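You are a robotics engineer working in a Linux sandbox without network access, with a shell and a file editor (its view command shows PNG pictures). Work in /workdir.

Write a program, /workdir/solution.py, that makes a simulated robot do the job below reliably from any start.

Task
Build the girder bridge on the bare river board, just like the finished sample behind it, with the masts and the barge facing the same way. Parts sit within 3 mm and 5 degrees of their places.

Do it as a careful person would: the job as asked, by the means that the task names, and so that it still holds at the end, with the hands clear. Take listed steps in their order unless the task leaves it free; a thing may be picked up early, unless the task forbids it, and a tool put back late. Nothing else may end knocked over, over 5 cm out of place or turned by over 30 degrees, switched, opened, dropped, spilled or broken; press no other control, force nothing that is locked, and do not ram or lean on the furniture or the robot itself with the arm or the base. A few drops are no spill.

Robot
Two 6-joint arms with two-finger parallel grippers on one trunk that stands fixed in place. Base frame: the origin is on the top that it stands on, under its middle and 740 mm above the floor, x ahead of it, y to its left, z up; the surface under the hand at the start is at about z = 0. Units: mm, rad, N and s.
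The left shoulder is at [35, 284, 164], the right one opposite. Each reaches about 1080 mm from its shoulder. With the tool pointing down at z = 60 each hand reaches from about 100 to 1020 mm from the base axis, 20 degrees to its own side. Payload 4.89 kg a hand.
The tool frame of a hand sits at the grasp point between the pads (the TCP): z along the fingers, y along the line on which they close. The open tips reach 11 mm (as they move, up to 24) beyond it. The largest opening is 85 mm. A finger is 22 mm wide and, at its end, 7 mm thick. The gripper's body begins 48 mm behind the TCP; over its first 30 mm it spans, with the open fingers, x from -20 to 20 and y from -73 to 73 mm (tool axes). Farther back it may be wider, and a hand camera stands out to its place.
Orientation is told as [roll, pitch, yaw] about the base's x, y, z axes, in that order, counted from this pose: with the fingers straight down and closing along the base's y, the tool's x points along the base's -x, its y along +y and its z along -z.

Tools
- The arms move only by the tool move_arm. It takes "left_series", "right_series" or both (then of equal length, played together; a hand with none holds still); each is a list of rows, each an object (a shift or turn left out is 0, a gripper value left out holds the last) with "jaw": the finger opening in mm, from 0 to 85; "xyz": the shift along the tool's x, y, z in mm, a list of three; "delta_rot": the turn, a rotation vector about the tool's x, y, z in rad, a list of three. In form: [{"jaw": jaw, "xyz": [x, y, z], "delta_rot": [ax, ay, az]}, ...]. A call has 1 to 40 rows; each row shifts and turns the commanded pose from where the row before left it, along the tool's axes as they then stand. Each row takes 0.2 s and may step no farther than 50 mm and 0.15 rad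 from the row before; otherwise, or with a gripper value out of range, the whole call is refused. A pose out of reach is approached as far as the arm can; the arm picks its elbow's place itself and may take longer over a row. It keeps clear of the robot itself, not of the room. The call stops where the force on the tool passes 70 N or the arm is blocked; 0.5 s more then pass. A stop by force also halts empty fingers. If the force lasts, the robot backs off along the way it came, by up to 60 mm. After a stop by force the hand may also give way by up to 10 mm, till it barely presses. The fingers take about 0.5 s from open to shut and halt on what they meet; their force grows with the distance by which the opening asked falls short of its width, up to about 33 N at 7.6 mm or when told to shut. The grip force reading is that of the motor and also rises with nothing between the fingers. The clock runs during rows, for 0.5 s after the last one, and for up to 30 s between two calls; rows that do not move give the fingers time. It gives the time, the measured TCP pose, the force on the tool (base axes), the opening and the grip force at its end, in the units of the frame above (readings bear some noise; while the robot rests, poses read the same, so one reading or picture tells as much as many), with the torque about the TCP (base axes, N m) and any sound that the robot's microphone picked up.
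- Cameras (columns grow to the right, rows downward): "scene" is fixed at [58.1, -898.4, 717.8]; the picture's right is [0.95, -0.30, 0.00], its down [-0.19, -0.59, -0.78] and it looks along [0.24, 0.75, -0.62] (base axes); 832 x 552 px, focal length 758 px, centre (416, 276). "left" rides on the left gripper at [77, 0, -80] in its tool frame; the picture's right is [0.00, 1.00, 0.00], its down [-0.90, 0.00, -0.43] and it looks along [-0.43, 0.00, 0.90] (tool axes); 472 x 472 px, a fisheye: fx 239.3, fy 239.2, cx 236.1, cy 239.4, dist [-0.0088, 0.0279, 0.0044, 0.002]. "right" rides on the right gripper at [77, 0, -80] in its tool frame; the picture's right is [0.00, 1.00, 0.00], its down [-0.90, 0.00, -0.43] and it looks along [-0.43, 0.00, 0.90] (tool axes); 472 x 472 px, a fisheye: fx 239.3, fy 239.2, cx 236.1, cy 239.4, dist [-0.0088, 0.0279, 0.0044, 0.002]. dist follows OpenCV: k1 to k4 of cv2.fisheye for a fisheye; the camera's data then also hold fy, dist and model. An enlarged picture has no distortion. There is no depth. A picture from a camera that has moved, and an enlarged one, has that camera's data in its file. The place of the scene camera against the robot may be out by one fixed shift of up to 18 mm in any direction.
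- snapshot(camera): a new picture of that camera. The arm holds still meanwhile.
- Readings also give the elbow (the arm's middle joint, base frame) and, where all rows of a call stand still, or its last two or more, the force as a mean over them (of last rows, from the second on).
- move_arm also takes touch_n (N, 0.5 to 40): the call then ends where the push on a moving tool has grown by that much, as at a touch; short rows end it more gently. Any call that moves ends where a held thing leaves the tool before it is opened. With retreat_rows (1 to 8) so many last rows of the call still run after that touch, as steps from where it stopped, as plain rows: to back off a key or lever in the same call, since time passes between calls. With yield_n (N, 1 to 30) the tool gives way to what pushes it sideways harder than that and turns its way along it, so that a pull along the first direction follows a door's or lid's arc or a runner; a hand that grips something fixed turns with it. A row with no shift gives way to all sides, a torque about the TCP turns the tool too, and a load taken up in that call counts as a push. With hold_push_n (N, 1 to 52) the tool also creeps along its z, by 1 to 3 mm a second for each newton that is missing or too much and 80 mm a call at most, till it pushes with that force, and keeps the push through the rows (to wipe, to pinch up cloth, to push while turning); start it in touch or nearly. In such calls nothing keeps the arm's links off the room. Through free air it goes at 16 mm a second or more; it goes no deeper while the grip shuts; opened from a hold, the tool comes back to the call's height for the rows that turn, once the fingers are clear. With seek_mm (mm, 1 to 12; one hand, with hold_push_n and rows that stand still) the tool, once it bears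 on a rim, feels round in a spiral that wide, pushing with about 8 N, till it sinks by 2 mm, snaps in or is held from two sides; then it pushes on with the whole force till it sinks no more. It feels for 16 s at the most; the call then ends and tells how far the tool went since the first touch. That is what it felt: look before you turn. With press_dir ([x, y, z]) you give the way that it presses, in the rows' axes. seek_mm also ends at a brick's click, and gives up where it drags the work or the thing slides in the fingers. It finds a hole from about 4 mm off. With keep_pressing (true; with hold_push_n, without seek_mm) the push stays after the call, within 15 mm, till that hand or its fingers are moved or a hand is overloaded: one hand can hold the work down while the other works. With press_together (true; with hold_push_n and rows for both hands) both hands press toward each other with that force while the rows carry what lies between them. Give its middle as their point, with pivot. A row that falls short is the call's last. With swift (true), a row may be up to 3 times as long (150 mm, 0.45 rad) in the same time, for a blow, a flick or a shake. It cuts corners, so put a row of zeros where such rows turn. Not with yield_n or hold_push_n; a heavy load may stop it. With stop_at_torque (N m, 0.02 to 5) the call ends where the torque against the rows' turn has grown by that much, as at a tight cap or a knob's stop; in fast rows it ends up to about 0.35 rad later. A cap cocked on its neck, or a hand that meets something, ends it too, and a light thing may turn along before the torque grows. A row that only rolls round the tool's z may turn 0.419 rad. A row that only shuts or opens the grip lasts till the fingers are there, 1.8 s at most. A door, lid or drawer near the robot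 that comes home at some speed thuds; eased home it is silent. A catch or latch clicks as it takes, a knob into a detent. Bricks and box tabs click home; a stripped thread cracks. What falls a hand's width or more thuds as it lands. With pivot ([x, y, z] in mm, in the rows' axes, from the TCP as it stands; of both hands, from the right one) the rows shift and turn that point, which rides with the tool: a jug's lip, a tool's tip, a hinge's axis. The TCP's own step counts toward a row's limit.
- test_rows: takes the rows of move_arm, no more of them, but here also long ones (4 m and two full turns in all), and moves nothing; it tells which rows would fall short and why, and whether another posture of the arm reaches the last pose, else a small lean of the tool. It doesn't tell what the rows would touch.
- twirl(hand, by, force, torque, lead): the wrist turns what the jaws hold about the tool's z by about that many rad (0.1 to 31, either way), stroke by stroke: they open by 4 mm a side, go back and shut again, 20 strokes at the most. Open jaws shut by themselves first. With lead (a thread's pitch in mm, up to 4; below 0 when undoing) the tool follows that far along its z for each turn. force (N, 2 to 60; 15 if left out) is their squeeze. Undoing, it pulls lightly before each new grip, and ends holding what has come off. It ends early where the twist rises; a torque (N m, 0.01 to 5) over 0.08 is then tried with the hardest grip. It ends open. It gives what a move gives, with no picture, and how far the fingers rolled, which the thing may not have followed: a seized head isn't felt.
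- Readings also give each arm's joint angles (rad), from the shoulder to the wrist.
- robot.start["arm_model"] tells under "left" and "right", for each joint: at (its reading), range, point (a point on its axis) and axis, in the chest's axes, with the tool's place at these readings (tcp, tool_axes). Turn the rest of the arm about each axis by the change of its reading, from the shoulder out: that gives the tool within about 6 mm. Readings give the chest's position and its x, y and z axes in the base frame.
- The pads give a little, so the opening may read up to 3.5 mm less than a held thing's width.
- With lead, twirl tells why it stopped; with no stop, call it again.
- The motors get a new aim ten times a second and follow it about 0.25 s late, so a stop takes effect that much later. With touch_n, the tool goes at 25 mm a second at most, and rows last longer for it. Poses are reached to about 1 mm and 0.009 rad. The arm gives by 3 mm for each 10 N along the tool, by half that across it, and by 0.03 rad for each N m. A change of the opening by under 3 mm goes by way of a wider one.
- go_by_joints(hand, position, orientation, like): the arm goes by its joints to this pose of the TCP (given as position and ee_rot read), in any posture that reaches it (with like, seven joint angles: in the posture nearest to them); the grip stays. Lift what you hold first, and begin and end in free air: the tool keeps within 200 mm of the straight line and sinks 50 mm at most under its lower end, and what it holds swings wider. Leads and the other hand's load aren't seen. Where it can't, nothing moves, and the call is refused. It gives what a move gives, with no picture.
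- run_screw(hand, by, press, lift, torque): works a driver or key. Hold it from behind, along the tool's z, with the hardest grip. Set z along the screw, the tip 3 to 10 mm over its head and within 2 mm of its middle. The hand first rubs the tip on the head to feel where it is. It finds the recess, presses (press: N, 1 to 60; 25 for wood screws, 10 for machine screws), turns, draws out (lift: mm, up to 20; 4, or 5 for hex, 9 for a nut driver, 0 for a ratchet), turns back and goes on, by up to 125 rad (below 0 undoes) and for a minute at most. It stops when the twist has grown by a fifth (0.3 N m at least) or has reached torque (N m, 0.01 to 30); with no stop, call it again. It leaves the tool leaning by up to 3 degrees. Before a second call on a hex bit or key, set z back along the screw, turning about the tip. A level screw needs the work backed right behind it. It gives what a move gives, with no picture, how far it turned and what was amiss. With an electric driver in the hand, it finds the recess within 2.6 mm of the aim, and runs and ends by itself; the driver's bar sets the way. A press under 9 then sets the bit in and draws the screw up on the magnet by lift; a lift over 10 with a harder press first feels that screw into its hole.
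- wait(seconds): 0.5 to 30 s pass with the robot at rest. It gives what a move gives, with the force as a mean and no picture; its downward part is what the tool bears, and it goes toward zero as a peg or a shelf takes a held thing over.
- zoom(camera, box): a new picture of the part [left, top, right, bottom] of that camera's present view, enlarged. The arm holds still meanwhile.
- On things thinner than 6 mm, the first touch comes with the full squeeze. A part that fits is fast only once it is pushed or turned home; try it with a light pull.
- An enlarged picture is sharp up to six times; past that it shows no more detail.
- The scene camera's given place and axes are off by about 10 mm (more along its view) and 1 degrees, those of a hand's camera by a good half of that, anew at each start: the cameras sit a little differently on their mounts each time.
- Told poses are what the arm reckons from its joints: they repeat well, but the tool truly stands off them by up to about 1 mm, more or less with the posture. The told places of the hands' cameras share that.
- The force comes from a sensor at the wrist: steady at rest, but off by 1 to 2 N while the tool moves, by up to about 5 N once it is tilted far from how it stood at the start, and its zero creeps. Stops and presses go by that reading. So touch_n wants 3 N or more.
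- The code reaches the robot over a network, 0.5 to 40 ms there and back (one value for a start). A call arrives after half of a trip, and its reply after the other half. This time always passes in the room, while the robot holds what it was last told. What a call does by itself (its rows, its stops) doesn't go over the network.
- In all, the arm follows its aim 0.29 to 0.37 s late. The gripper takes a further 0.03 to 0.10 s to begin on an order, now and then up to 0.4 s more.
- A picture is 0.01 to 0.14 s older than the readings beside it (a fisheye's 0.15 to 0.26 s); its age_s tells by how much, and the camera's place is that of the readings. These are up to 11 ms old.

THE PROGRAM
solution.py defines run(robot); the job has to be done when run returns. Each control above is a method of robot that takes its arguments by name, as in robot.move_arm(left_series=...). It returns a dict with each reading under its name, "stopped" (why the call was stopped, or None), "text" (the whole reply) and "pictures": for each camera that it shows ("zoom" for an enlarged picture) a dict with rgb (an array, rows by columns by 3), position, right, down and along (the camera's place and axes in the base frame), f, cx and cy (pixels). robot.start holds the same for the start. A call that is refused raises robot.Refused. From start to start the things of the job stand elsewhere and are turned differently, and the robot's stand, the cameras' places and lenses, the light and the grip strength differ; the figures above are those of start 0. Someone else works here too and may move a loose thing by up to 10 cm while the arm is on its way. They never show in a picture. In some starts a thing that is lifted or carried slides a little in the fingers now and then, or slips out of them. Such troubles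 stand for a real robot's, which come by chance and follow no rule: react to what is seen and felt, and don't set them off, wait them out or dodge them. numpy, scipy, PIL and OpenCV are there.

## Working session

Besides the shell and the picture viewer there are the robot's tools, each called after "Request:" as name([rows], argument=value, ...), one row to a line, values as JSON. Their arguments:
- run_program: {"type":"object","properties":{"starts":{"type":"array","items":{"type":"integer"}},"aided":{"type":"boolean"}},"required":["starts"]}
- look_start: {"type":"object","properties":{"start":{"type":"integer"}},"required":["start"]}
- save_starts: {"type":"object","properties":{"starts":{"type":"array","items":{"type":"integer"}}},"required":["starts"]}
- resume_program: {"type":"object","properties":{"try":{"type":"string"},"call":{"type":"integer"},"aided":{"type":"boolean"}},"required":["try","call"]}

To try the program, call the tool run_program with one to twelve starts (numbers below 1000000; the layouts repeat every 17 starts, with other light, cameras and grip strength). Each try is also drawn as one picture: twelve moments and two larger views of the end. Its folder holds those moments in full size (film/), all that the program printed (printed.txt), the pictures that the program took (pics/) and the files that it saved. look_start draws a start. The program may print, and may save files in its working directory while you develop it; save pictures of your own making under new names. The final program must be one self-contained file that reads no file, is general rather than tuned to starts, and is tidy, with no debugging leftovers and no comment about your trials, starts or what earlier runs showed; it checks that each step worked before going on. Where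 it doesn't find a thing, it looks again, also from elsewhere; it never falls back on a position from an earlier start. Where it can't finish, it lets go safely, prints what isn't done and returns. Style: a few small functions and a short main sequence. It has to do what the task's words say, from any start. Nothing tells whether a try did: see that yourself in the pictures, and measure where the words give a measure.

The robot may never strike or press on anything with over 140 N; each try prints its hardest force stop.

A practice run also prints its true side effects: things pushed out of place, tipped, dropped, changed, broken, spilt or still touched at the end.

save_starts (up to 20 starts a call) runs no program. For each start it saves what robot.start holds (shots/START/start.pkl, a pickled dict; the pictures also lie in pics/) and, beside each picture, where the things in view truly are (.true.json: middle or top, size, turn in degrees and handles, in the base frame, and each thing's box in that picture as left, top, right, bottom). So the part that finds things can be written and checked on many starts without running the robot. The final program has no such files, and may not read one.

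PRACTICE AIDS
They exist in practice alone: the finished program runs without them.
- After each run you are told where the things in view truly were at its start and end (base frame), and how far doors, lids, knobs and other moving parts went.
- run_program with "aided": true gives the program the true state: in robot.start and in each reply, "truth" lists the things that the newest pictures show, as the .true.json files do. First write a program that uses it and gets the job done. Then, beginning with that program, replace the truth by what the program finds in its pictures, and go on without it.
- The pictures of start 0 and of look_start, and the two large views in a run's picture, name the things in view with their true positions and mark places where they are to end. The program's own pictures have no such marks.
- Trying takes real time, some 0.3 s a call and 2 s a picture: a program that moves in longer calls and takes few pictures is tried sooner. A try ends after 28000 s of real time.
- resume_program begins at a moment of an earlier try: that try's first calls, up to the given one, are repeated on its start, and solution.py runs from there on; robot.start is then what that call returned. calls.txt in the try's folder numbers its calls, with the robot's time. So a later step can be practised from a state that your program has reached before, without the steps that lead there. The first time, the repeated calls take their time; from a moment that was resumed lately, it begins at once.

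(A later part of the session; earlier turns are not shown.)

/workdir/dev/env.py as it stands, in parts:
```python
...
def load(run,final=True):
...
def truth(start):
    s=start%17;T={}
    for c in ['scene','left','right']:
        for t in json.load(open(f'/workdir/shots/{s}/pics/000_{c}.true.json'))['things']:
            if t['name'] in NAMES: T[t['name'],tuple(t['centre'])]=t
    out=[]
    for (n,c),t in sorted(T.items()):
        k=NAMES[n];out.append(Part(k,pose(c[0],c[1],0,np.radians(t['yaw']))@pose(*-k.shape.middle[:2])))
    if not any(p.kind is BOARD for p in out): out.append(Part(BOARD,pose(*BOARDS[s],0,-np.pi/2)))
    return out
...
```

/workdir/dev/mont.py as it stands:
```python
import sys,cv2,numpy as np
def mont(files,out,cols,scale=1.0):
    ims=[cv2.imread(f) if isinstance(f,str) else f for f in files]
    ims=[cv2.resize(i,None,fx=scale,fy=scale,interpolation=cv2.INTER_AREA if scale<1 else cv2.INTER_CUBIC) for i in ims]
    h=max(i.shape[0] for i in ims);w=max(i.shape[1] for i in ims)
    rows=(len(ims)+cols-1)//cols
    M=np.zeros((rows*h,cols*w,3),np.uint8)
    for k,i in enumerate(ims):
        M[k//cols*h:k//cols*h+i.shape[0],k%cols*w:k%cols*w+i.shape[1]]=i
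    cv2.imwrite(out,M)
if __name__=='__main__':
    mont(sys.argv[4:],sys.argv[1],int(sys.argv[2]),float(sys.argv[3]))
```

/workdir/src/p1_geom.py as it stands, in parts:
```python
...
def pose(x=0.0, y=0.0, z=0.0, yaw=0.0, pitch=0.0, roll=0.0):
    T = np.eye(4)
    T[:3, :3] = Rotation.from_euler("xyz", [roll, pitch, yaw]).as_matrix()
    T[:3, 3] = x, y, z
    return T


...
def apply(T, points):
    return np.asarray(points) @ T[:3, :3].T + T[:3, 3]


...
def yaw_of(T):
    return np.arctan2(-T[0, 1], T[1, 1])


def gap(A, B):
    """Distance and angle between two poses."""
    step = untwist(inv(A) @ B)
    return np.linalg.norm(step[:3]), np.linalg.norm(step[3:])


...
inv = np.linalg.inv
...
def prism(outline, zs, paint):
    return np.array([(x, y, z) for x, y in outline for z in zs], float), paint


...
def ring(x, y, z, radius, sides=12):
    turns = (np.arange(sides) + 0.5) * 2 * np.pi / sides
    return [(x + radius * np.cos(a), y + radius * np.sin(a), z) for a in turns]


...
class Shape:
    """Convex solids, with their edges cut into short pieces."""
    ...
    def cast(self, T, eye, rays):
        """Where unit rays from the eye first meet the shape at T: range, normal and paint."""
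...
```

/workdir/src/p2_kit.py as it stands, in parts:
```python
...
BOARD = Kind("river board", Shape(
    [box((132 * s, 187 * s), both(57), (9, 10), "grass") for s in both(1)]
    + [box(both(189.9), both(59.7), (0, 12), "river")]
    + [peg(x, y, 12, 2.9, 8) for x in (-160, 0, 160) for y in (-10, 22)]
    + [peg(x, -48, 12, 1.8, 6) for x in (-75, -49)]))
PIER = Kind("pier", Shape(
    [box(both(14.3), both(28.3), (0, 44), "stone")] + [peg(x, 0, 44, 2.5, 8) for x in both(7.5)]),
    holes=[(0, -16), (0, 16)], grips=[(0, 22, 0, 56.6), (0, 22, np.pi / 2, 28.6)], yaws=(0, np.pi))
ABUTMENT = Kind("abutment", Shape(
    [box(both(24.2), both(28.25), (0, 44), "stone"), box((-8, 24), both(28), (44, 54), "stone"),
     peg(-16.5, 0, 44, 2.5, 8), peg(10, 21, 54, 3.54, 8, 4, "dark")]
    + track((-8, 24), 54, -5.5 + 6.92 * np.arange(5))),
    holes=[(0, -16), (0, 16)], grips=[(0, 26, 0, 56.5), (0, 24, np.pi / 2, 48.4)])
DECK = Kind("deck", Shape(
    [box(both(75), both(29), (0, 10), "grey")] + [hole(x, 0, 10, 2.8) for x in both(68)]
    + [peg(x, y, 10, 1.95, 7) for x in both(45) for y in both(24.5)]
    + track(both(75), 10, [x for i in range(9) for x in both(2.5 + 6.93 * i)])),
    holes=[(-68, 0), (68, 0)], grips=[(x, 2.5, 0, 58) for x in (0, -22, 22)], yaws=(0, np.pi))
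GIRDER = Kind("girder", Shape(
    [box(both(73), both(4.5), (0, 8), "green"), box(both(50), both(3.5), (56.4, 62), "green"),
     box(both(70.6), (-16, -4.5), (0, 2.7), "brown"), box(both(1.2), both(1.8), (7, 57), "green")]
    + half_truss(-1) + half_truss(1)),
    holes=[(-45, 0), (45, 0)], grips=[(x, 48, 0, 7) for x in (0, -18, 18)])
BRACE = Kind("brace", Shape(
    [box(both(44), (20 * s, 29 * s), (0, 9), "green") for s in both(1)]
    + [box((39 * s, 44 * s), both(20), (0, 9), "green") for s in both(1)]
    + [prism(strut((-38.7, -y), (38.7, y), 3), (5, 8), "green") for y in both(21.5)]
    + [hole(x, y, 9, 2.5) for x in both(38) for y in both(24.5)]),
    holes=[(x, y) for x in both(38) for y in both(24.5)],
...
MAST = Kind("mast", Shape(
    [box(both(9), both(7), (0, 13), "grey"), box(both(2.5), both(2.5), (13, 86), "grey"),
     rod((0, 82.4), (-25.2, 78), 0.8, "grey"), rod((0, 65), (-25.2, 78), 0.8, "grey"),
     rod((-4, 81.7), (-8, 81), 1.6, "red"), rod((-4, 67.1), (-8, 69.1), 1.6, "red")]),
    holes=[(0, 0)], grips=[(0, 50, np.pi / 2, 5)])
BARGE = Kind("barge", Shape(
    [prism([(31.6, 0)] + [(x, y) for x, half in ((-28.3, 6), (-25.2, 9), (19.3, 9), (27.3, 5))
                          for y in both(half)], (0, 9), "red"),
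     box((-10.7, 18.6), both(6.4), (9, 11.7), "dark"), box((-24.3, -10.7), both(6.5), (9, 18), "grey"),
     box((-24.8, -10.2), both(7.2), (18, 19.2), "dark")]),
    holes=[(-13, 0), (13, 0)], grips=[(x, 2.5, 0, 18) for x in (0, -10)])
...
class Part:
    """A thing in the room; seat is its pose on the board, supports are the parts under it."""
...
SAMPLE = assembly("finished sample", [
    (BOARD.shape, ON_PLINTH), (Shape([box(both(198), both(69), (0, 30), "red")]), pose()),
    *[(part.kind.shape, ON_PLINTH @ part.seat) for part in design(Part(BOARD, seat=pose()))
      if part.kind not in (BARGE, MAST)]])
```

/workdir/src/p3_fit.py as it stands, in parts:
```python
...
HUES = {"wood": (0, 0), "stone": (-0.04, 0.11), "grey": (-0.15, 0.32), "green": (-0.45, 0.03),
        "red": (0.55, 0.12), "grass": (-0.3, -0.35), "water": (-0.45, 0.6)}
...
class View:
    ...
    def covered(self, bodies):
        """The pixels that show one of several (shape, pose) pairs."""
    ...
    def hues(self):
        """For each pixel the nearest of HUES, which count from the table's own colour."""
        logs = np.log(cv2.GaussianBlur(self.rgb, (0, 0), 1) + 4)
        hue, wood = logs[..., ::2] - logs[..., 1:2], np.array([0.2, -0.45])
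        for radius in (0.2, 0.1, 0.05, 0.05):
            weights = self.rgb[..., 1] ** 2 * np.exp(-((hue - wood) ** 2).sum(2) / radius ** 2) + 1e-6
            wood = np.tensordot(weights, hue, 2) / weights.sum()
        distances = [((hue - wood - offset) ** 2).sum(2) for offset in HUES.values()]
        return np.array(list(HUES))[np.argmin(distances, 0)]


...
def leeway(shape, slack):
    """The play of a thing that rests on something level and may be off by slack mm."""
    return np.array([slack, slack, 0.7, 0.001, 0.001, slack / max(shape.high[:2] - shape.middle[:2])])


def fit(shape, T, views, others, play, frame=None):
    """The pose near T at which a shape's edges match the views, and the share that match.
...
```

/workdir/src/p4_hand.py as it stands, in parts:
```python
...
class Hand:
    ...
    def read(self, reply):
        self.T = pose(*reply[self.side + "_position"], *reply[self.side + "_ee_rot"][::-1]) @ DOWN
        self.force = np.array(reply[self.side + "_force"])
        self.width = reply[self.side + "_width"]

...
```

```bash
cd /workdir; cat > src/p3b_find.py <<'E'

# ---------------------------------------------------------------- finding by colour

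GOOD_MATCH = 0.62


def hue_signs(shape, rest):
    """Points that show a certain hue where a shape lies at rest: inside it and round it."""
    inside = apply(rest, shape.filling)
    ways = np.array(ring(0, 0, 0, 1, 24))
    outline = apply(rest, shape.mids) * [1, 1, 0]
    rim = outline[(outline @ ways.T).argmax(0)] + 7 * ways
    rim = np.vstack([rim, (rim + np.roll(rim, 1, 0)) / 2])
    rim[:, 2] = np.resize([0, inside[:, 2].max()], len(rim))
    hues = [shape.cast(rest, point + [0, 0, 500], np.array([[0, 0, -1.0]]))[2][0] for point in inside]
    hues = ["grey" if (shape.paints[0], hue) == ("red", "dark") else shape.paints[0] for hue in hues]
    return ([(point, hue, 0.6 / len(inside)) for point, hue in zip(inside, hues)]
            + [(point, "wood", 0.4 / len(rim)) for point in rim])


def hue_map(hue, z, views, masks, corner, cell, size):
    """A level map at a height: the share of the views that show a hue there."""
    plane = np.array([[cell, 0, corner[0]], [0, cell, corner[1]], [0, 0, z], [0, 0, 1]])
    tally = np.zeros((*size[::-1], 2), np.float32)
    for view, free in zip(views, masks):
        lens = np.array([[view.f, 0, view.centre[0]], [0, view.f, view.centre[1]], [0, 0, 1]])
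        marks = np.dstack([(view.hues == list(HUES).index(hue)) & free, free]).astype(np.float32)
        tally += cv2.warpPerspective(marks, lens @ inv(view.T)[:3] @ plane, tuple(size),
                                     flags=cv2.INTER_LINEAR | cv2.WARP_INVERSE_MAP)
    return (tally[..., 0] + 0.03) / (tally[..., 1] + 0.1)


def guesses(kind, rest, views, others, low, high):
    """The places in a patch of the table that look like a kind, best first, each with its likely poses."""
    points, hues, weights = zip(*hue_signs(kind.shape, rest))
    radius = np.linalg.norm(np.array(points)[:, :2], axis=1).max()
    cell = max(2.0, radius / 32)
    pad, (nx, ny) = int(radius / cell) + 1, np.ceil((high - low) / cell).astype(int)
    masks = [~view.covered([*others, *view.blocking]) for view in views]
    keys = [(hue, 4 * round(point[2] / 4)) for point, hue in zip(points, hues)]
    maps = {key: hue_map(*key, views, masks, low - pad * cell, cell, np.array([nx, ny]) + 2 * pad)
            for key in set(keys)}
    yaws = np.radians(np.arange(0, 360 / len(kind.yaws), 5))
    scores = np.zeros((len(yaws), ny, nx), np.float32)
    for score, yaw in zip(scores, yaws):
        cells = np.rint(apply(pose(yaw=yaw), points)[:, :2] / cell).astype(int) + pad
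        for (i, j), key, weight in zip(cells, keys, weights):
            score += weight * maps[key][j:j + ny, i:i + nx]
    best = scores.max(0)
    while best.max() > 0.5:
        j, i = np.unravel_index(best.argmax(), best.shape)
        near = np.s_[max(j - 10, 0):j + 11, max(i - 10, 0):i + 11]
        poses = []
        for first in range(0, len(yaws), 9):
            sector = scores[first:first + 9, near[0], near[1]]
            k, row, column = np.unravel_index(sector.argmax(), sector.shape)
            if sector.max() > best[j, i] - 0.08:
                spot = low + cell * np.array([near[1].start + column, near[0].start + row])
                poses.append(pose(*spot, 0, yaws[first + k]) @ rest)
        yield best[j, i], poses
        best[near] = 0


def find(kind, views, others, centre, reach, count=1):
    """The poses of up to count things of a kind within reach of a centre, best first."""
    low, high = np.subtract(centre[:2], reach), np.add(centre[:2], reach)
    tried = [fit(kind.shape, T, views, others, leeway(kind.shape, 3.5))
             for _, poses in itertools.islice(guesses(kind, pose(), views, others, low, high), count + 3)
             for T in poses]
    found = []
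    for T, match in sorted(tried, key=lambda result: -result[1]):
        if match > GOOD_MATCH and all(gap(T, other)[0] > 25 for other in found):
            found.append(T)
    return found[:count]

E
python - <<'E'
s=open('/workdir/src/p3_fit.py').read()
s=s.replace("        return np.array(list(HUES))[np.argmin(distances, 0)]","        return np.argmin(distances, 0).astype(np.uint8)").replace("For each pixel the nearest of HUES, which","For each pixel the index of the nearest of HUES, which")
open('/workdir/src/p3_fit.py','w').write(s)
s=open('/workdir/dev/env.py').read()
s=s.replace("    if not any(p.kind is BOARD","    if s==7: out.append(Part(GIRDER,pose(159,-269,0,np.radians(-73))@pose(*-GIRDER.shape.middle[:2])))\n    if not any(p.kind is BOARD")
open('/workdir/dev/env.py','w').write(s)
E
cat > /tmp/t7.py <<'E'
exec(open('/workdir/dev/env.py').read())
STAND=Shape([prism([p[:2] for p in ring(0,0,0,85)],(0,230),'robot')],piece=100)
for run in sys.argv[1:]:
    V,hs=load(run);P=truth(int(run[9:]));B=[p for p in P if p.kind is BOARD][0].T
    for s,m in pickle.load(open(f'/workdir/runs/{run}/mounts.pkl','rb')).items(): hs[s].mount=m
    known=[(BOARD.shape,B),(SAMPLE.shape,B@pose(0,335)),(STAND,pose(60,420)),(STAND,pose(60,-420))]
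    print(run,[(round(float(s),2),p[0][:2,3].round().tolist()) for s,p in itertools.islice(guesses(BOARD,pose(),V[:12],[],np.array([100,-900]),np.array([700,900])),3)])
    for kind,n in ((DECK,2),(ABUTMENT,2),(GIRDER,4),(BRACE,2),(PIER,1),(BARGE,1),(MAST,2)):
        t=time.time();G=list(itertools.islice(guesses(kind,pose(),V[:12],known,B[:2,3]+(-290,-600),B[:2,3]+(410,600)),n+3));t1=time.time()-t;out=[]
        for sc,Ts in G:
            R=sorted([fit(kind.shape,T,V[:12],known,leeway(kind.shape,3.5)) for T in Ts],key=lambda r:-r[1]);F,q=R[0]
            d=min((gap(F,p.T@pose(yaw=a)) for p in P if p.kind is kind for a in kind.yaws),key=lambda g:g[0]+g[1])
            out.append((q,sc,'OK' if d[0]<3 and d[1]<.1 else 'turn' if d[0]<25 else 'x',F,len(Ts)))
        print(' ',kind.name,'%.1f %.1f'%(t1,time.time()-t),' '.join(f'{o[2]}:{o[0]:.2f}/{o[1]:.2f}/{o[4]}' for o in out))
        known+=[(kind.shape,o[3]) for o in sorted(out,key=lambda o:-o[0])][:n]
E
export OMP_NUM_THREADS=1 OPENBLAS_NUM_THREADS=1; python /tmp/t7.py 009_start19 009_start23 009_start24 & python /tmp/t7.py 009_start25 009_start27 009_start31 > /tmp/o2; wait; cat /tmp/o2
```

```text
009_start19 [(0.95, [325.0, 1.0]), (0.67, [312.0, -321.0]), (0.66, [345.0, 323.0])]
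  deck 0.4 3.2 OK:0.98/0.95/1 OK:0.97/0.93/2 OK:0.98/0.79/3 OK:0.97/0.78/3 OK:0.97/0.77/3
  abutment 1.8 5.8 OK:0.83/0.88/8 turn:0.53/0.86/8 OK:0.93/0.78/8 x:0.42/0.74/8 OK:0.83/0.73/8
  girder 1.2 4.8 OK:0.84/0.93/2 OK:0.86/0.92/2 OK:0.85/0.89/2 OK:0.88/0.87/2 OK:0.86/0.83/2 OK:0.84/0.81/2 OK:0.85/0.79/2
  brace 0.8 2.3 OK:0.95/0.93/1 OK:0.80/0.83/1 OK:0.95/0.67/4 OK:0.95/0.67/4 x:0.34/0.62/1
  pier 1.2 1.7 OK:0.97/0.79/3 x:0.41/0.68/4 OK:0.97/0.66/4 x:0.32/0.64/4
  barge 1.2 2.3 OK:0.75/0.79/2 x:0.52/0.64/7 x:0.45/0.63/8 x:0.59/0.62/8
  mast 2.1 4.3 x:0.51/0.80/8 x:0.58/0.79/8 x:0.36/0.78/8 x:0.36/0.77/8 x:0.58/0.76/8
009_start23 [(0.96, [325.0, -501.0]), (0.68, [312.0, -823.0]), (0.66, [222.0, -456.0])]
  deck 0.4 2.5 OK:0.99/0.92/2 OK:0.98/0.92/1 OK:0.99/0.78/2 OK:0.98/0.77/3 OK:0.99/0.75/4
  abutment 1.9 4.0 turn:0.41/0.82/8 OK:0.94/0.78/8 x:0.27/0.75/8 x:0.48/0.74/8 x:0.25/0.74/8
  girder 1.3 4.0 OK:0.78/0.93/2 OK:0.91/0.91/2 OK:0.82/0.90/2 OK:0.87/0.86/2 OK:0.91/0.81/2 OK:0.91/0.80/2 OK:0.83/0.79/2
  brace 0.7 1.7 OK:0.85/0.93/1 OK:0.89/0.92/2 OK:0.89/0.69/4 x:0.42/0.69/2 x:0.44/0.69/1
  pier 1.2 1.6 x:0.59/0.85/4 x:0.22/0.73/4 x:0.32/0.72/4 x:0.48/0.72/4
  barge 1.3 2.4 OK:0.86/0.77/1 x:0.55/0.64/8 x:0.56/0.63/7 x:0.57/0.63/8
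  mast 2.1 3.9 x:0.46/0.82/8 x:0.50/0.81/8 x:0.50/0.78/8 x:0.56/0.77/8 x:0.56/0.77/8
009_start24 [(0.94, [222.0, 46.0]), (0.65, [235.0, 46.0]), (0.63, [248.0, 362.0])]
  deck 0.5 6.1 OK:0.99/0.96/2 OK:0.98/0.95/2 OK:0.99/0.78/2 OK:0.98/0.75/3 turn:0.75/0.75/3
  abutment 2.3 9.6 OK:0.85/0.90/8 turn:0.57/0.86/8 OK:0.85/0.79/8 OK:0.88/0.77/8 x:0.45/0.76/8
  girder 1.7 5.6 turn:0.77/0.92/2 OK:0.83/0.90/2 turn:0.73/0.89/2 turn:0.77/0.81/2 turn:0.78/0.78/2 turn:0.74/0.75/2 x:0.34/0.75/3
  brace 0.9 3.5 OK:0.78/0.95/1 OK:0.89/0.94/1 OK:0.77/0.68/4 OK:0.89/0.68/4 OK:0.77/0.66/4
  pier 1.5 2.5 OK:0.89/0.83/4 OK:0.89/0.67/4 x:0.41/0.65/2 OK:0.89/0.64/4
  barge 1.6 4.3 OK:0.78/0.78/4 x:0.43/0.64/8 x:0.55/0.64/8 x:0.65/0.62/8
  mast 2.8 7.8 x:0.69/0.84/8 x:0.71/0.83/8 x:0.36/0.81/8 x:0.34/0.80/8 OK:0.76/0.80/8
009_start25 [(0.96, [325.0, 1.0]), (0.67, [312.0, -321.0]), (0.66, [248.0, 40.0])]
  deck 0.4 3.0 OK:0.93/0.94/2 OK:0.97/0.92/2 turn:0.81/0.77/2 OK:0.97/0.77/2 OK:0.93/0.73/4
  abutment 1.9 4.8 OK:0.88/0.85/8 turn:0.83/0.79/8 turn:0.83/0.72/8 OK:0.88/0.69/8 turn:0.81/0.69/8
  girder 1.3 5.3 OK:0.80/0.91/2 OK:0.88/0.91/2 OK:0.85/0.90/2 OK:0.83/0.85/2 OK:0.80/0.82/3 OK:0.80/0.82/3 OK:0.88/0.81/2
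  brace 0.7 2.0 OK:0.94/0.91/2 OK:0.77/0.68/2 OK:0.94/0.67/4 x:0.41/0.64/2 x:0.40/0.64/2
  pier 1.2 1.9 x:0.65/0.81/4 x:0.65/0.77/4 OK:0.83/0.71/4 x:0.64/0.68/4
  barge 1.3 2.6 OK:0.71/0.73/3 x:0.45/0.64/8 x:0.56/0.63/8 x:0.55/0.62/8
  mast 2.2 4.1 x:0.56/0.80/8 x:0.55/0.80/8 x:0.33/0.79/8 x:0.57/0.78/8 x:0.55/0.77/8
009_start27 [(0.96, [325.0, 98.0]), (0.67, [338.0, 98.0]), (0.67, [312.0, -224.0])]
  deck 0.4 3.2 OK:0.95/0.95/2 OK:0.93/0.92/1 OK:0.95/0.78/2 OK:0.93/0.78/3 OK:0.95/0.75/3
  abutment 1.7 4.0 turn:0.52/0.88/8 OK:0.90/0.85/8 OK:0.90/0.78/8 x:0.48/0.74/8 OK:0.90/0.73/8
  girder 1.3 4.8 OK:0.74/0.94/2 OK:0.80/0.92/2 turn:0.83/0.91/2 OK:0.82/0.88/2 OK:0.74/0.81/4 OK:0.80/0.79/2 x:0.48/0.78/3
  brace 0.7 2.6 OK:0.73/0.93/1 OK:0.94/0.91/2 turn:0.72/0.70/4 OK:0.94/0.68/4 OK:0.73/0.68/4
  pier 1.2 1.5 x:0.56/0.86/4 OK:0.78/0.81/2 x:0.45/0.74/3 x:0.56/0.72/4
  barge 1.2 2.2 OK:0.73/0.78/3 x:0.54/0.63/8 x:0.52/0.63/8 x:0.57/0.62/7
  mast 2.0 4.5 OK:0.71/0.87/8 x:0.48/0.82/8 OK:0.71/0.82/8 x:0.48/0.78/8 x:0.64/0.77/8
009_start31 [(0.94, [242.0, 1.0]), (0.66, [209.0, -321.0]), (0.66, [248.0, 310.0])]
  deck 0.5 6.2 OK:0.96/0.96/2 OK:0.98/0.94/2 OK:0.96/0.79/3 OK:0.98/0.78/3 OK:0.96/0.77/3
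  abutment 2.5 8.6 OK:0.93/0.89/8 OK:0.87/0.87/8 OK:0.87/0.80/8 x:0.54/0.77/8 x:0.53/0.73/8
  girder 1.6 6.8 OK:0.83/0.94/2 OK:0.82/0.89/2 turn:0.76/0.89/1 OK:0.83/0.83/3 x:0.55/0.82/3 OK:0.83/0.81/4 x:0.54/0.80/3
  brace 0.9 3.5 OK:1.01/0.94/2 OK:0.93/0.93/1 OK:1.01/0.70/4 OK:1.01/0.69/4 OK:0.93/0.68/4
  pier 1.5 2.4 OK:0.96/0.88/3 OK:0.96/0.73/4 x:0.45/0.73/4 OK:0.96/0.71/4
  barge 1.5 3.7 OK:0.81/0.75/2 x:0.56/0.64/8 x:0.46/0.64/8 x:0.53/0.63/8
  mast 2.7 6.9 x:0.55/0.80/8 x:0.45/0.80/8 x:0.42/0.79/8 x:0.52/0.79/8 x:0.56/0.77/8
```

```bash
cd /workdir; cat > /tmp/t8.py <<'E'
exec(open('/workdir/dev/env.py').read())
STAND=Shape([prism([p[:2] for p in ring(0,0,0,85)],(0,230),'robot')],piece=100)
ims=[]
for run,kind in [('009_start19',ABUTMENT),('009_start23',ABUTMENT),('009_start27',ABUTMENT),('009_start25',ABUTMENT),('009_start19',MAST),('009_start31',MAST)]:
    V,hs=load(run);P=truth(int(run[9:]));B=[p for p in P if p.kind is BOARD][0].T
    for s,m in pickle.load(open(f'/workdir/runs/{run}/mounts.pkl','rb')).items(): hs[s].mount=m
    known=[(BOARD.shape,B),(SAMPLE.shape,B@pose(0,335)),(STAND,pose(60,420)),(STAND,pose(60,-420))]+[(p.kind.shape,p.T) for p in P if p.kind is DECK or kind is MAST and p.kind not in(MAST,BOARD)]
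    G=list(itertools.islice(guesses(kind,pose(),V[:12],known,B[:2,3]+(-290,-600),B[:2,3]+(410,600)),2 if kind is ABUTMENT else 12))
    print(run,[(p.T[:2,3].round().tolist(),np.degrees(yaw_of(p.T)).round(),round(fit(kind.shape,p.T,V[:12],known,leeway(kind.shape,1))[1],2)) for p in P if p.kind is kind])
    if kind is MAST:
        print([(round(float(sc),2),Ts[0][:2,3].round().tolist()) for sc,Ts in G]);continue
    for sc,Ts in G:
        R=[fit(kind.shape,T,V[:12],known,leeway(kind.shape,3.5)) for T in Ts]
        if max(r[1] for r in R)>.84: continue
        for T,(F,q) in zip(Ts,R): print('   ',T[:2,3],np.degrees(yaw_of(T)).round(),'->',F[:3,3],np.degrees(yaw_of(F)).round(),round(q,2))
E
python /tmp/t8.py | sed 's/np.float64//g'
```

```text
009_start19 [([448.0, 79.0], (-143.0), (0.83)), ([464.0, -27.0], (-6.0), (0.93))]
    [453.  76.] 40.0 -> [447.12  77.56   0.54] 41.0 0.57
    [453.  74.] 45.0 -> [446.86  77.26   0.6 ] 42.0 0.58
    [451.  80.] 130.0 -> [446.18  83.12   0.28] 132.0 0.5
    [453.  80.] 135.0 -> [446.11  82.89   0.48] 133.0 0.52
    [449.  82.] -140.0 -> [447.44  78.41   0.71] -143.0 0.83
    [449.  84.] -135.0 -> [447.45  78.41   0.71] -143.0 0.83
    [449.  82.] -50.0 -> [450.24  80.55   0.07] -57.0 0.54
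    [451.  82.] -45.0 -> [449.07  81.16   0.4 ] -55.0 0.51
    [467. -38.] 40.0 -> [466.88 -33.53   0.59] 49.0 0.52
    [467. -38.] 45.0 -> [467.05 -34.28   0.79] 52.0 0.53
    [469. -36.] 125.0 -> [478.17 -33.05  -0.2 ] 120.0 0.48
    [469. -36.] 135.0 -> [471.81 -35.3    0.18] 145.0 0.5
    [469. -20.] -140.0 -> [467.3  -11.6   -0.39] -129.0 0.45
    [467. -24.] -120.0 -> [472.43 -17.37   0.57] -126.0 0.5
    [461. -26.] -80.0 -> [467.39 -31.49  -0.27] -95.0 0.52
    [467. -22.] -40.0 -> [469.74 -21.57  -0.01] -45.0 0.51
009_start23 [([141.0, -899.0], (25.0), (0.93)), ([172.0, -210.0], (103.0), (0.96))]
    [ 127. -906.] -0.0 -> [ 125.15 -905.06   -0.15] 15.0 0.39
    [ 129. -910.] 50.0 -> [ 135.85 -908.74   -0.24] 49.0 0.41
    [ 131. -910.] 130.0 -> [ 132.24 -908.04   -0.15] 122.0 0.32
    [ 129. -908.] 140.0 -> [ 135.18 -904.62   -0.33] 143.0 0.31
    [ 129. -910.] 180.0 -> [ 134.86 -910.28   -0.12] 176.0 0.37
    [ 127. -906.] -135.0 -> [ 135.33 -905.     -0.18] -122.0 0.35
    [ 129. -908.] -50.0 -> [ 131.46 -909.64    0.17] -54.0 0.36
    [ 127. -916.] -20.0 -> [ 130.8  -914.68   -0.06] -17.0 0.31
009_start27 [([167.0, 160.0], (-130.0), (0.9)), ([485.0, -202.0], (-73.0), (0.9))]
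    [159. 160.] 20.0 -> [160.13 157.74   0.  ] 29.0 0.49
    [157. 160.] 75.0 -> [162.54 153.76  -0.1 ] 72.0 0.52
    [157. 160.] 90.0 -> [158.38 155.63   0.01] 104.0 0.38
    [161. 164.] 170.0 -> [167.13 164.41  -0.07] 172.0 0.41
    [159. 166.] -170.0 -> [157.21 169.59  -0.06] -165.0 0.39
    [157. 164.] -105.0 -> [164.23 162.41  -0.24] -116.0 0.46
    [159. 162.] -75.0 -> [156.74 161.38   0.13] -80.0 0.4
    [157. 160.] -30.0 -> [158.52 164.68  -0.16] -39.0 0.46
009_start25 [([478.0, -377.0], (-142.0), (0.88)), ([618.0, 261.0], (5.0), (0.94))]
    [625. 260.] 25.0 -> [622.3  262.41   0.94] 6.0 0.72
    [629. 252.] 60.0 -> [630.48 252.13   0.03] 61.0 0.55
    [625. 262.] 130.0 -> [633.21 262.47   0.07] 125.0 0.53
    [635. 256.] 175.0 -> [635.52 263.35   0.65] -175.0 0.83
    [631. 266.] -170.0 -> [635.51 263.51   0.67] -175.0 0.82
    [631. 272.] -125.0 -> [630.38 269.79   0.72] -120.0 0.58
    [627. 264.] -50.0 -> [625.63 271.23  -0.16] -45.0 0.53
    [625. 262.] -45.0 -> [621.84 268.9    0.61] -53.0 0.56
009_start19 [([443.0, 265.0], (-137.0), (0.84)), ([560.0, 110.0], (-78.0), (0.82))]
[(0.78, [465.0, 594.0]), (0.77, [479.0, 586.0]), (0.74, [443.0, 264.0]), (0.71, [499.0, -600.0]), (0.68, [481.0, 592.0]), (0.66, [577.0, -600.0]), (0.65, [587.0, -600.0]), (0.64, [465.0, 594.0]), (0.63, [561.0, 108.0]), (0.63, [651.0, -600.0]), (0.62, [675.0, -600.0]), (0.61, [651.0, -600.0])]
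009_start31 [([381.0, 30.0], (-84.0), (0.85)), ([413.0, 131.0], (-12.0), (0.78))]
[(0.8, [359.0, 598.0]), (0.79, [395.0, 592.0]), (0.77, [413.0, 132.0]), (0.75, [379.0, 30.0]), (0.74, [395.0, 592.0]), (0.7, [459.0, -600.0]), (0.68, [359.0, 582.0]), (0.66, [517.0, -600.0]), (0.65, [637.0, -594.0]), (0.65, [499.0, -600.0]), (0.64, [617.0, -600.0]), (0.64, [577.0, -600.0])]
```

```bash
cd /workdir && ls -R src dev | head -50 && cat src/p1_geom.py src/p2_kit.py
```

```text
dev:
base.py
build.sh
dims.py
env.py
hooks.py
lay.py
mont.py
pmodels.py
rec1.py
rec2.py
rect.py
sample.py
showex.py
sift_ba.py

src:
p1_geom.py
p2_kit.py
p3_fit.py
p3b_find.py
p4_hand.py
"""Builds the girder bridge on the river board, guided by the hand cameras.

Every part is known as a set of convex solids.  Parts are found by colour, then measured by
fitting the edges of their models to enlarged pictures: on the table, in the hand and in place.
Units are mm, rad and N; poses are 4 x 4 matrices in the robot's base frame.
"""
import functools
import itertools
from dataclasses import dataclass, field

import cv2
import numpy as np
from scipy import ndimage
from scipy.optimize import least_squares
from scipy.spatial import ConvexHull
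from scipy.spatial.transform import Rotation


# ---------------------------------------------------------------- poses

def pose(x=0.0, y=0.0, z=0.0, yaw=0.0, pitch=0.0, roll=0.0):
    T = np.eye(4)
    T[:3, :3] = Rotation.from_euler("xyz", [roll, pitch, yaw]).as_matrix()
    T[:3, 3] = x, y, z
    return T


def twist(step):
    """The pose for a shift and a rotation vector."""
    T = pose(*step[:3])
    T[:3, :3] = Rotation.from_rotvec(step[3:]).as_matrix()
    return T


def untwist(T):
    return np.r_[T[:3, 3], Rotation.from_matrix(T[:3, :3]).as_rotvec()]


def apply(T, points):
    return np.asarray(points) @ T[:3, :3].T + T[:3, 3]


def unit(v):
    return v / np.maximum(np.linalg.norm(v, axis=-1, keepdims=True), 1e-9)


def yaw_of(T):
    return np.arctan2(-T[0, 1], T[1, 1])


def gap(A, B):
    """Distance and angle between two poses."""
    step = untwist(inv(A) @ B)
    return np.linalg.norm(step[:3]), np.linalg.norm(step[3:])


def wrap(angle):
    return (angle + np.pi) % (2 * np.pi) - np.pi


inv = np.linalg.inv


# ---------------------------------------------------------------- shapes

def both(half):
    return -half, half


def box(xs, ys, zs, paint):
    return np.array(list(itertools.product(xs, ys, zs)), float), paint


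def prism(outline, zs, paint):
    return np.array([(x, y, z) for x, y in outline for z in zs], float), paint


def plate(outline, ys, paint):
    """An upright prism, its outline given in x and z."""
    return np.array([(x, y, z) for x, z in outline for y in ys], float), paint


def strut(a, b, width):
    """The outline of a strip from a to b."""
    side = unit(np.array([a[1] - b[1], b[0] - a[0]], float)) * width / 2
    return [np.add(end, sign * side) for end in (a, b) for sign in (-1, 1)]


def ring(x, y, z, radius, sides=12):
    turns = (np.arange(sides) + 0.5) * 2 * np.pi / sides
    return [(x + radius * np.cos(a), y + radius * np.sin(a), z) for a in turns]


def peg(x, y, z, radius, height, sides=12, paint="metal"):
    tapered = [(0, radius), (height - 1.4, radius), (height, 0.65 * radius)]
    return np.array([p for up, r in tapered for p in ring(x, y, z + up, r, sides)]), paint


def hole(x, y, z, radius):
    return np.array(ring(x, y, z - 0.1, radius) + ring(x, y, z + 0.02, radius)), "dark"


def rod(a, b, radius, paint):
    """A round bar in the plane x = 0, its ends given in y and z."""
    side = unit(np.array([0, a[1] - b[1], b[0] - a[0]], float))
    return np.array([np.r_[0, end] + [u, 0, 0] + v * side
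                     for end in (a, b) for u, v, _ in ring(0, 0, 0, radius)]), paint


class Shape:
    """Convex solids, with their edges cut into short pieces."""

    def __init__(self, solids, piece=6.0):
        self.solids = solids
        self.paints = np.array([paint for _, paint in solids])
        corners = np.vstack([points for points, _ in solids])
        self.low, self.high = corners.min(0), corners.max(0)
        self.middle = (self.low + self.high) / 2
        self.centres = np.array([(p.min(0) + p.max(0)) / 2 for p, _ in solids])
        self.radii = np.array([np.linalg.norm(np.ptp(p, axis=0)) / 2 for p, _ in solids])
        self.planes = np.tile([0, 0, 0, -1.0], (len(solids), 26, 1))
        pieces = []
        for k, (points, _) in enumerate(solids):
            hull = ConvexHull(points)
            faces = np.unique(hull.equations.round(5), axis=0)
            self.planes[k, :len(faces)] = faces
            for i, j in zip(*np.nonzero(hull.neighbors > np.arange(hull.nsimplex)[:, None])):
                n, m = hull.equations[[i, hull.neighbors[i, j]], :3]
                if n @ m < 0.9999:
                    a, b = points[np.delete(hull.simplices[i], j)]
                    count = int(np.ceil(np.linalg.norm(b - a) / piece))
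                    pieces += [(a + (b - a) * (c + 0.5) / count, (b - a) / count, n, m)
                               for c in range(count)]
        self.mids, self.spans, self.left, self.right = np.array(pieces).transpose(1, 0, 2)

    def filling(self):
        """Points spread through the solids that have the first one's paint."""
        corners = np.vstack([points for points, paint in self.solids if paint == self.paints[0]])
        points = np.random.default_rng(0).uniform(corners.min(0), corners.max(0), (3000, 3))
        planes = self.planes[self.paints == self.paints[0]]
        return points[((planes[..., :3] @ points.T + planes[..., 3:]) < 0).all(1).any(0)][:120]

    def cast(self, T, eye, rays):
        """Where unit rays from the eye first meet the shape at T: range, normal and paint."""
        eye, rays = apply(inv(T), eye), rays @ T[:3, :3]
        towards = self.centres - eye
        along = rays @ towards.T
        ray, solid = np.nonzero((towards ** 2).sum(1) - along ** 2 < self.radii ** 2)
        slope = np.einsum("ijk,ik->ij", self.planes[solid, :, :3], rays[ray])
        height = (self.planes[:, :, :3] @ eye + self.planes[:, :, 3])[solid]
        cross = -height / np.where(abs(slope) < 1e-9, 1e-9, slope)
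        entries = np.where(slope < -1e-9, cross, 0)
        near, face = entries.max(1), entries.argmax(1)
        hits = np.flatnonzero((near > 0) & (near < np.where(slope >= -1e-9, cross, 1e9).min(1)))
        hits = hits[np.argsort(-near[hits])]
        reach, normal = np.full(len(rays), 1e6), np.zeros((len(rays), 3))
        paint = np.full(len(rays), "", "U8")
        reach[ray[hits]] = near[hits]
        normal[ray[hits]] = self.planes[solid[hits], face[hits], :3] @ T[:3, :3].T
        paint[ray[hits]] = self.paints[solid[hits]]
        return reach, normal, paint



# ---------------------------------------------------------------- the kit

@dataclass(eq=False)
class Kind:
    """A sort of part, with its origin in its underside.

    holes: x and y of the holes that take pegs.  grips: x and z of the fingertips, the yaw of
    the hand and the width held.  yaws: the turns that leave the part as it is.
    """
    name: str
    shape: Shape
    holes: list = ()
    grips: list = ()
    yaws: tuple = (0.0,)


def track(xs, z, ties):
    return ([box((x - 1.4, x + 1.4), both(13.6), (z, z + 0.7), "brown") for x in ties]
            + [box(xs, (y - 0.67, y + 0.67), (z + 0.7, z + 2.6), "metal") for y in both(8.78)])


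def half_truss(s):
    """The bars, gussets, peg and hole on one side of a girder's middle."""
    bars = [((23, 7), (23, 57), 2.4, 1.8), ((0, 5), (22.8, 58), 2.8, 1.8),
            ((22.6, 5), (47, 58), 2.8, 1.8), ((71.3, 4), (46, 58), 5.3, 3.4)]
    gussets = [((8, 8), (5, 14)), ((7, 56.4), (5, 51))]
    return ([plate(np.multiply(strut(a, b, width), (s, 1)), both(half), "green")
             for a, b, width, half in bars]
            + [plate([(23 * s + x, z) for half, z in rows for x in both(half)], both(2.3), "green")
               for rows in gussets]
            + [peg(38 * s, 0, 62, 1.9, 7), hole(45 * s, 0, 8, 2.3)])


BOARD = Kind("river board", Shape(
    [box((132 * s, 187 * s), both(57), (9, 10), "grass") for s in both(1)]
    + [box(both(189.9), both(59.7), (0, 12), "river")]
    + [peg(x, y, 12, 2.9, 8) for x in (-160, 0, 160) for y in (-10, 22)]
    + [peg(x, -48, 12, 1.8, 6) for x in (-75, -49)]))
PIER = Kind("pier", Shape(
    [box(both(14.3), both(28.3), (0, 44), "stone")] + [peg(x, 0, 44, 2.5, 8) for x in both(7.5)]),
    holes=[(0, -16), (0, 16)], grips=[(0, 22, 0, 56.6), (0, 22, np.pi / 2, 28.6)], yaws=(0, np.pi))
ABUTMENT = Kind("abutment", Shape(
    [box(both(24.2), both(28.25), (0, 44), "stone"), box((-8, 24), both(28), (44, 54), "stone"),
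     peg(-16.5, 0, 44, 2.5, 8), peg(10, 21, 54, 3.54, 8, 4, "dark")]
    + track((-8, 24), 54, -5.5 + 6.92 * np.arange(5))),
    holes=[(0, -16), (0, 16)], grips=[(0, 26, 0, 56.5), (0, 24, np.pi / 2, 48.4)])
DECK = Kind("deck", Shape(
    [box(both(75), both(29), (0, 10), "grey")] + [hole(x, 0, 10, 2.8) for x in both(68)]
    + [peg(x, y, 10, 1.95, 7) for x in both(45) for y in both(24.5)]
    + track(both(75), 10, [x for i in range(9) for x in both(2.5 + 6.93 * i)])),
    holes=[(-68, 0), (68, 0)], grips=[(x, 2.5, 0, 58) for x in (0, -22, 22)], yaws=(0, np.pi))
GIRDER = Kind("girder", Shape(
    [box(both(73), both(4.5), (0, 8), "green"), box(both(50), both(3.5), (56.4, 62), "green"),
     box(both(70.6), (-16, -4.5), (0, 2.7), "brown"), box(both(1.2), both(1.8), (7, 57), "green")]
    + half_truss(-1) + half_truss(1)),
    holes=[(-45, 0), (45, 0)], grips=[(x, 48, 0, 7) for x in (0, -18, 18)])
BRACE = Kind("brace", Shape(
    [box(both(44), (20 * s, 29 * s), (0, 9), "green") for s in both(1)]
    + [box((39 * s, 44 * s), both(20), (0, 9), "green") for s in both(1)]
    + [prism(strut((-38.7, -y), (38.7, y), 3), (5, 8), "green") for y in both(21.5)]
    + [hole(x, y, 9, 2.5) for x in both(38) for y in both(24.5)]),
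    holes=[(x, y) for x in both(38) for y in both(24.5)],
    grips=[(x, 2.5, 0, 58) for x in (0, -18, 18)], yaws=(0, np.pi))
MAST = Kind("mast", Shape(
    [box(both(9), both(7), (0, 13), "grey"), box(both(2.5), both(2.5), (13, 86), "grey"),
     rod((0, 82.4), (-25.2, 78), 0.8, "grey"), rod((0, 65), (-25.2, 78), 0.8, "grey"),
     rod((-4, 81.7), (-8, 81), 1.6, "red"), rod((-4, 67.1), (-8, 69.1), 1.6, "red")]),
    holes=[(0, 0)], grips=[(0, 50, np.pi / 2, 5)])
BARGE = Kind("barge", Shape(
    [prism([(31.6, 0)] + [(x, y) for x, half in ((-28.3, 6), (-25.2, 9), (19.3, 9), (27.3, 5))
                          for y in both(half)], (0, 9), "red"),
     box((-10.7, 18.6), both(6.4), (9, 11.7), "dark"), box((-24.3, -10.7), both(6.5), (9, 18), "grey"),
     box((-24.8, -10.2), both(7.2), (18, 19.2), "dark")]),
    holes=[(-13, 0), (13, 0)], grips=[(x, 2.5, 0, 18) for x in (0, -10)])


@dataclass(eq=False)
class Part:
    """A thing in the room; seat is its pose on the board, supports are the parts under it."""
    kind: Kind
    T: np.ndarray = None
    seat: np.ndarray = None
    supports: list = ()


def design(board):
    """The places of the bridge's parts, in the order of building."""
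    def place(kind, on, offset, *supports):
        return Part(kind, None, on.seat @ offset, supports or [on])

    barge, pier = place(BARGE, board, pose(-62, -48, 12, np.pi)), place(PIER, board, pose(0, 6, 12))
    abutments = [place(ABUTMENT, board, pose(x, 6, 12, yaw)) for x, yaw in ((160, 0), (-160, np.pi))]
    decks = [place(DECK, end, pose(-84.5, 0, 44), end, pier) for end in abutments]
    spans = [[place(GIRDER, deck, pose(0, y, 10, yaw)) for y, yaw in ((-24.5, 0), (24.5, np.pi))]
             for deck in decks]
    braces = [place(BRACE, deck, pose(z=72), *span) for deck, span in zip(decks, spans)]
    masts = [place(MAST, end, pose(10, 21, 54)) for end in abutments]
    return [barge, pier, *abutments, *decks, *spans[0], *spans[1], *braces, *masts]


def assembly(name, bodies):
    """Several (shape, pose) pairs as one thing."""
    return Kind(name, Shape([(apply(T, points), paint)
                             for shape, T in bodies for points, paint in shape.solids]))


ON_PLINTH = pose(z=30)
SAMPLE = assembly("finished sample", [
    (BOARD.shape, ON_PLINTH), (Shape([box(both(198), both(69), (0, 30), "red")]), pose()),
    *[(part.kind.shape, ON_PLINTH @ part.seat) for part in design(Part(BOARD, seat=pose()))
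      if part.kind not in (BARGE, MAST)]])
```

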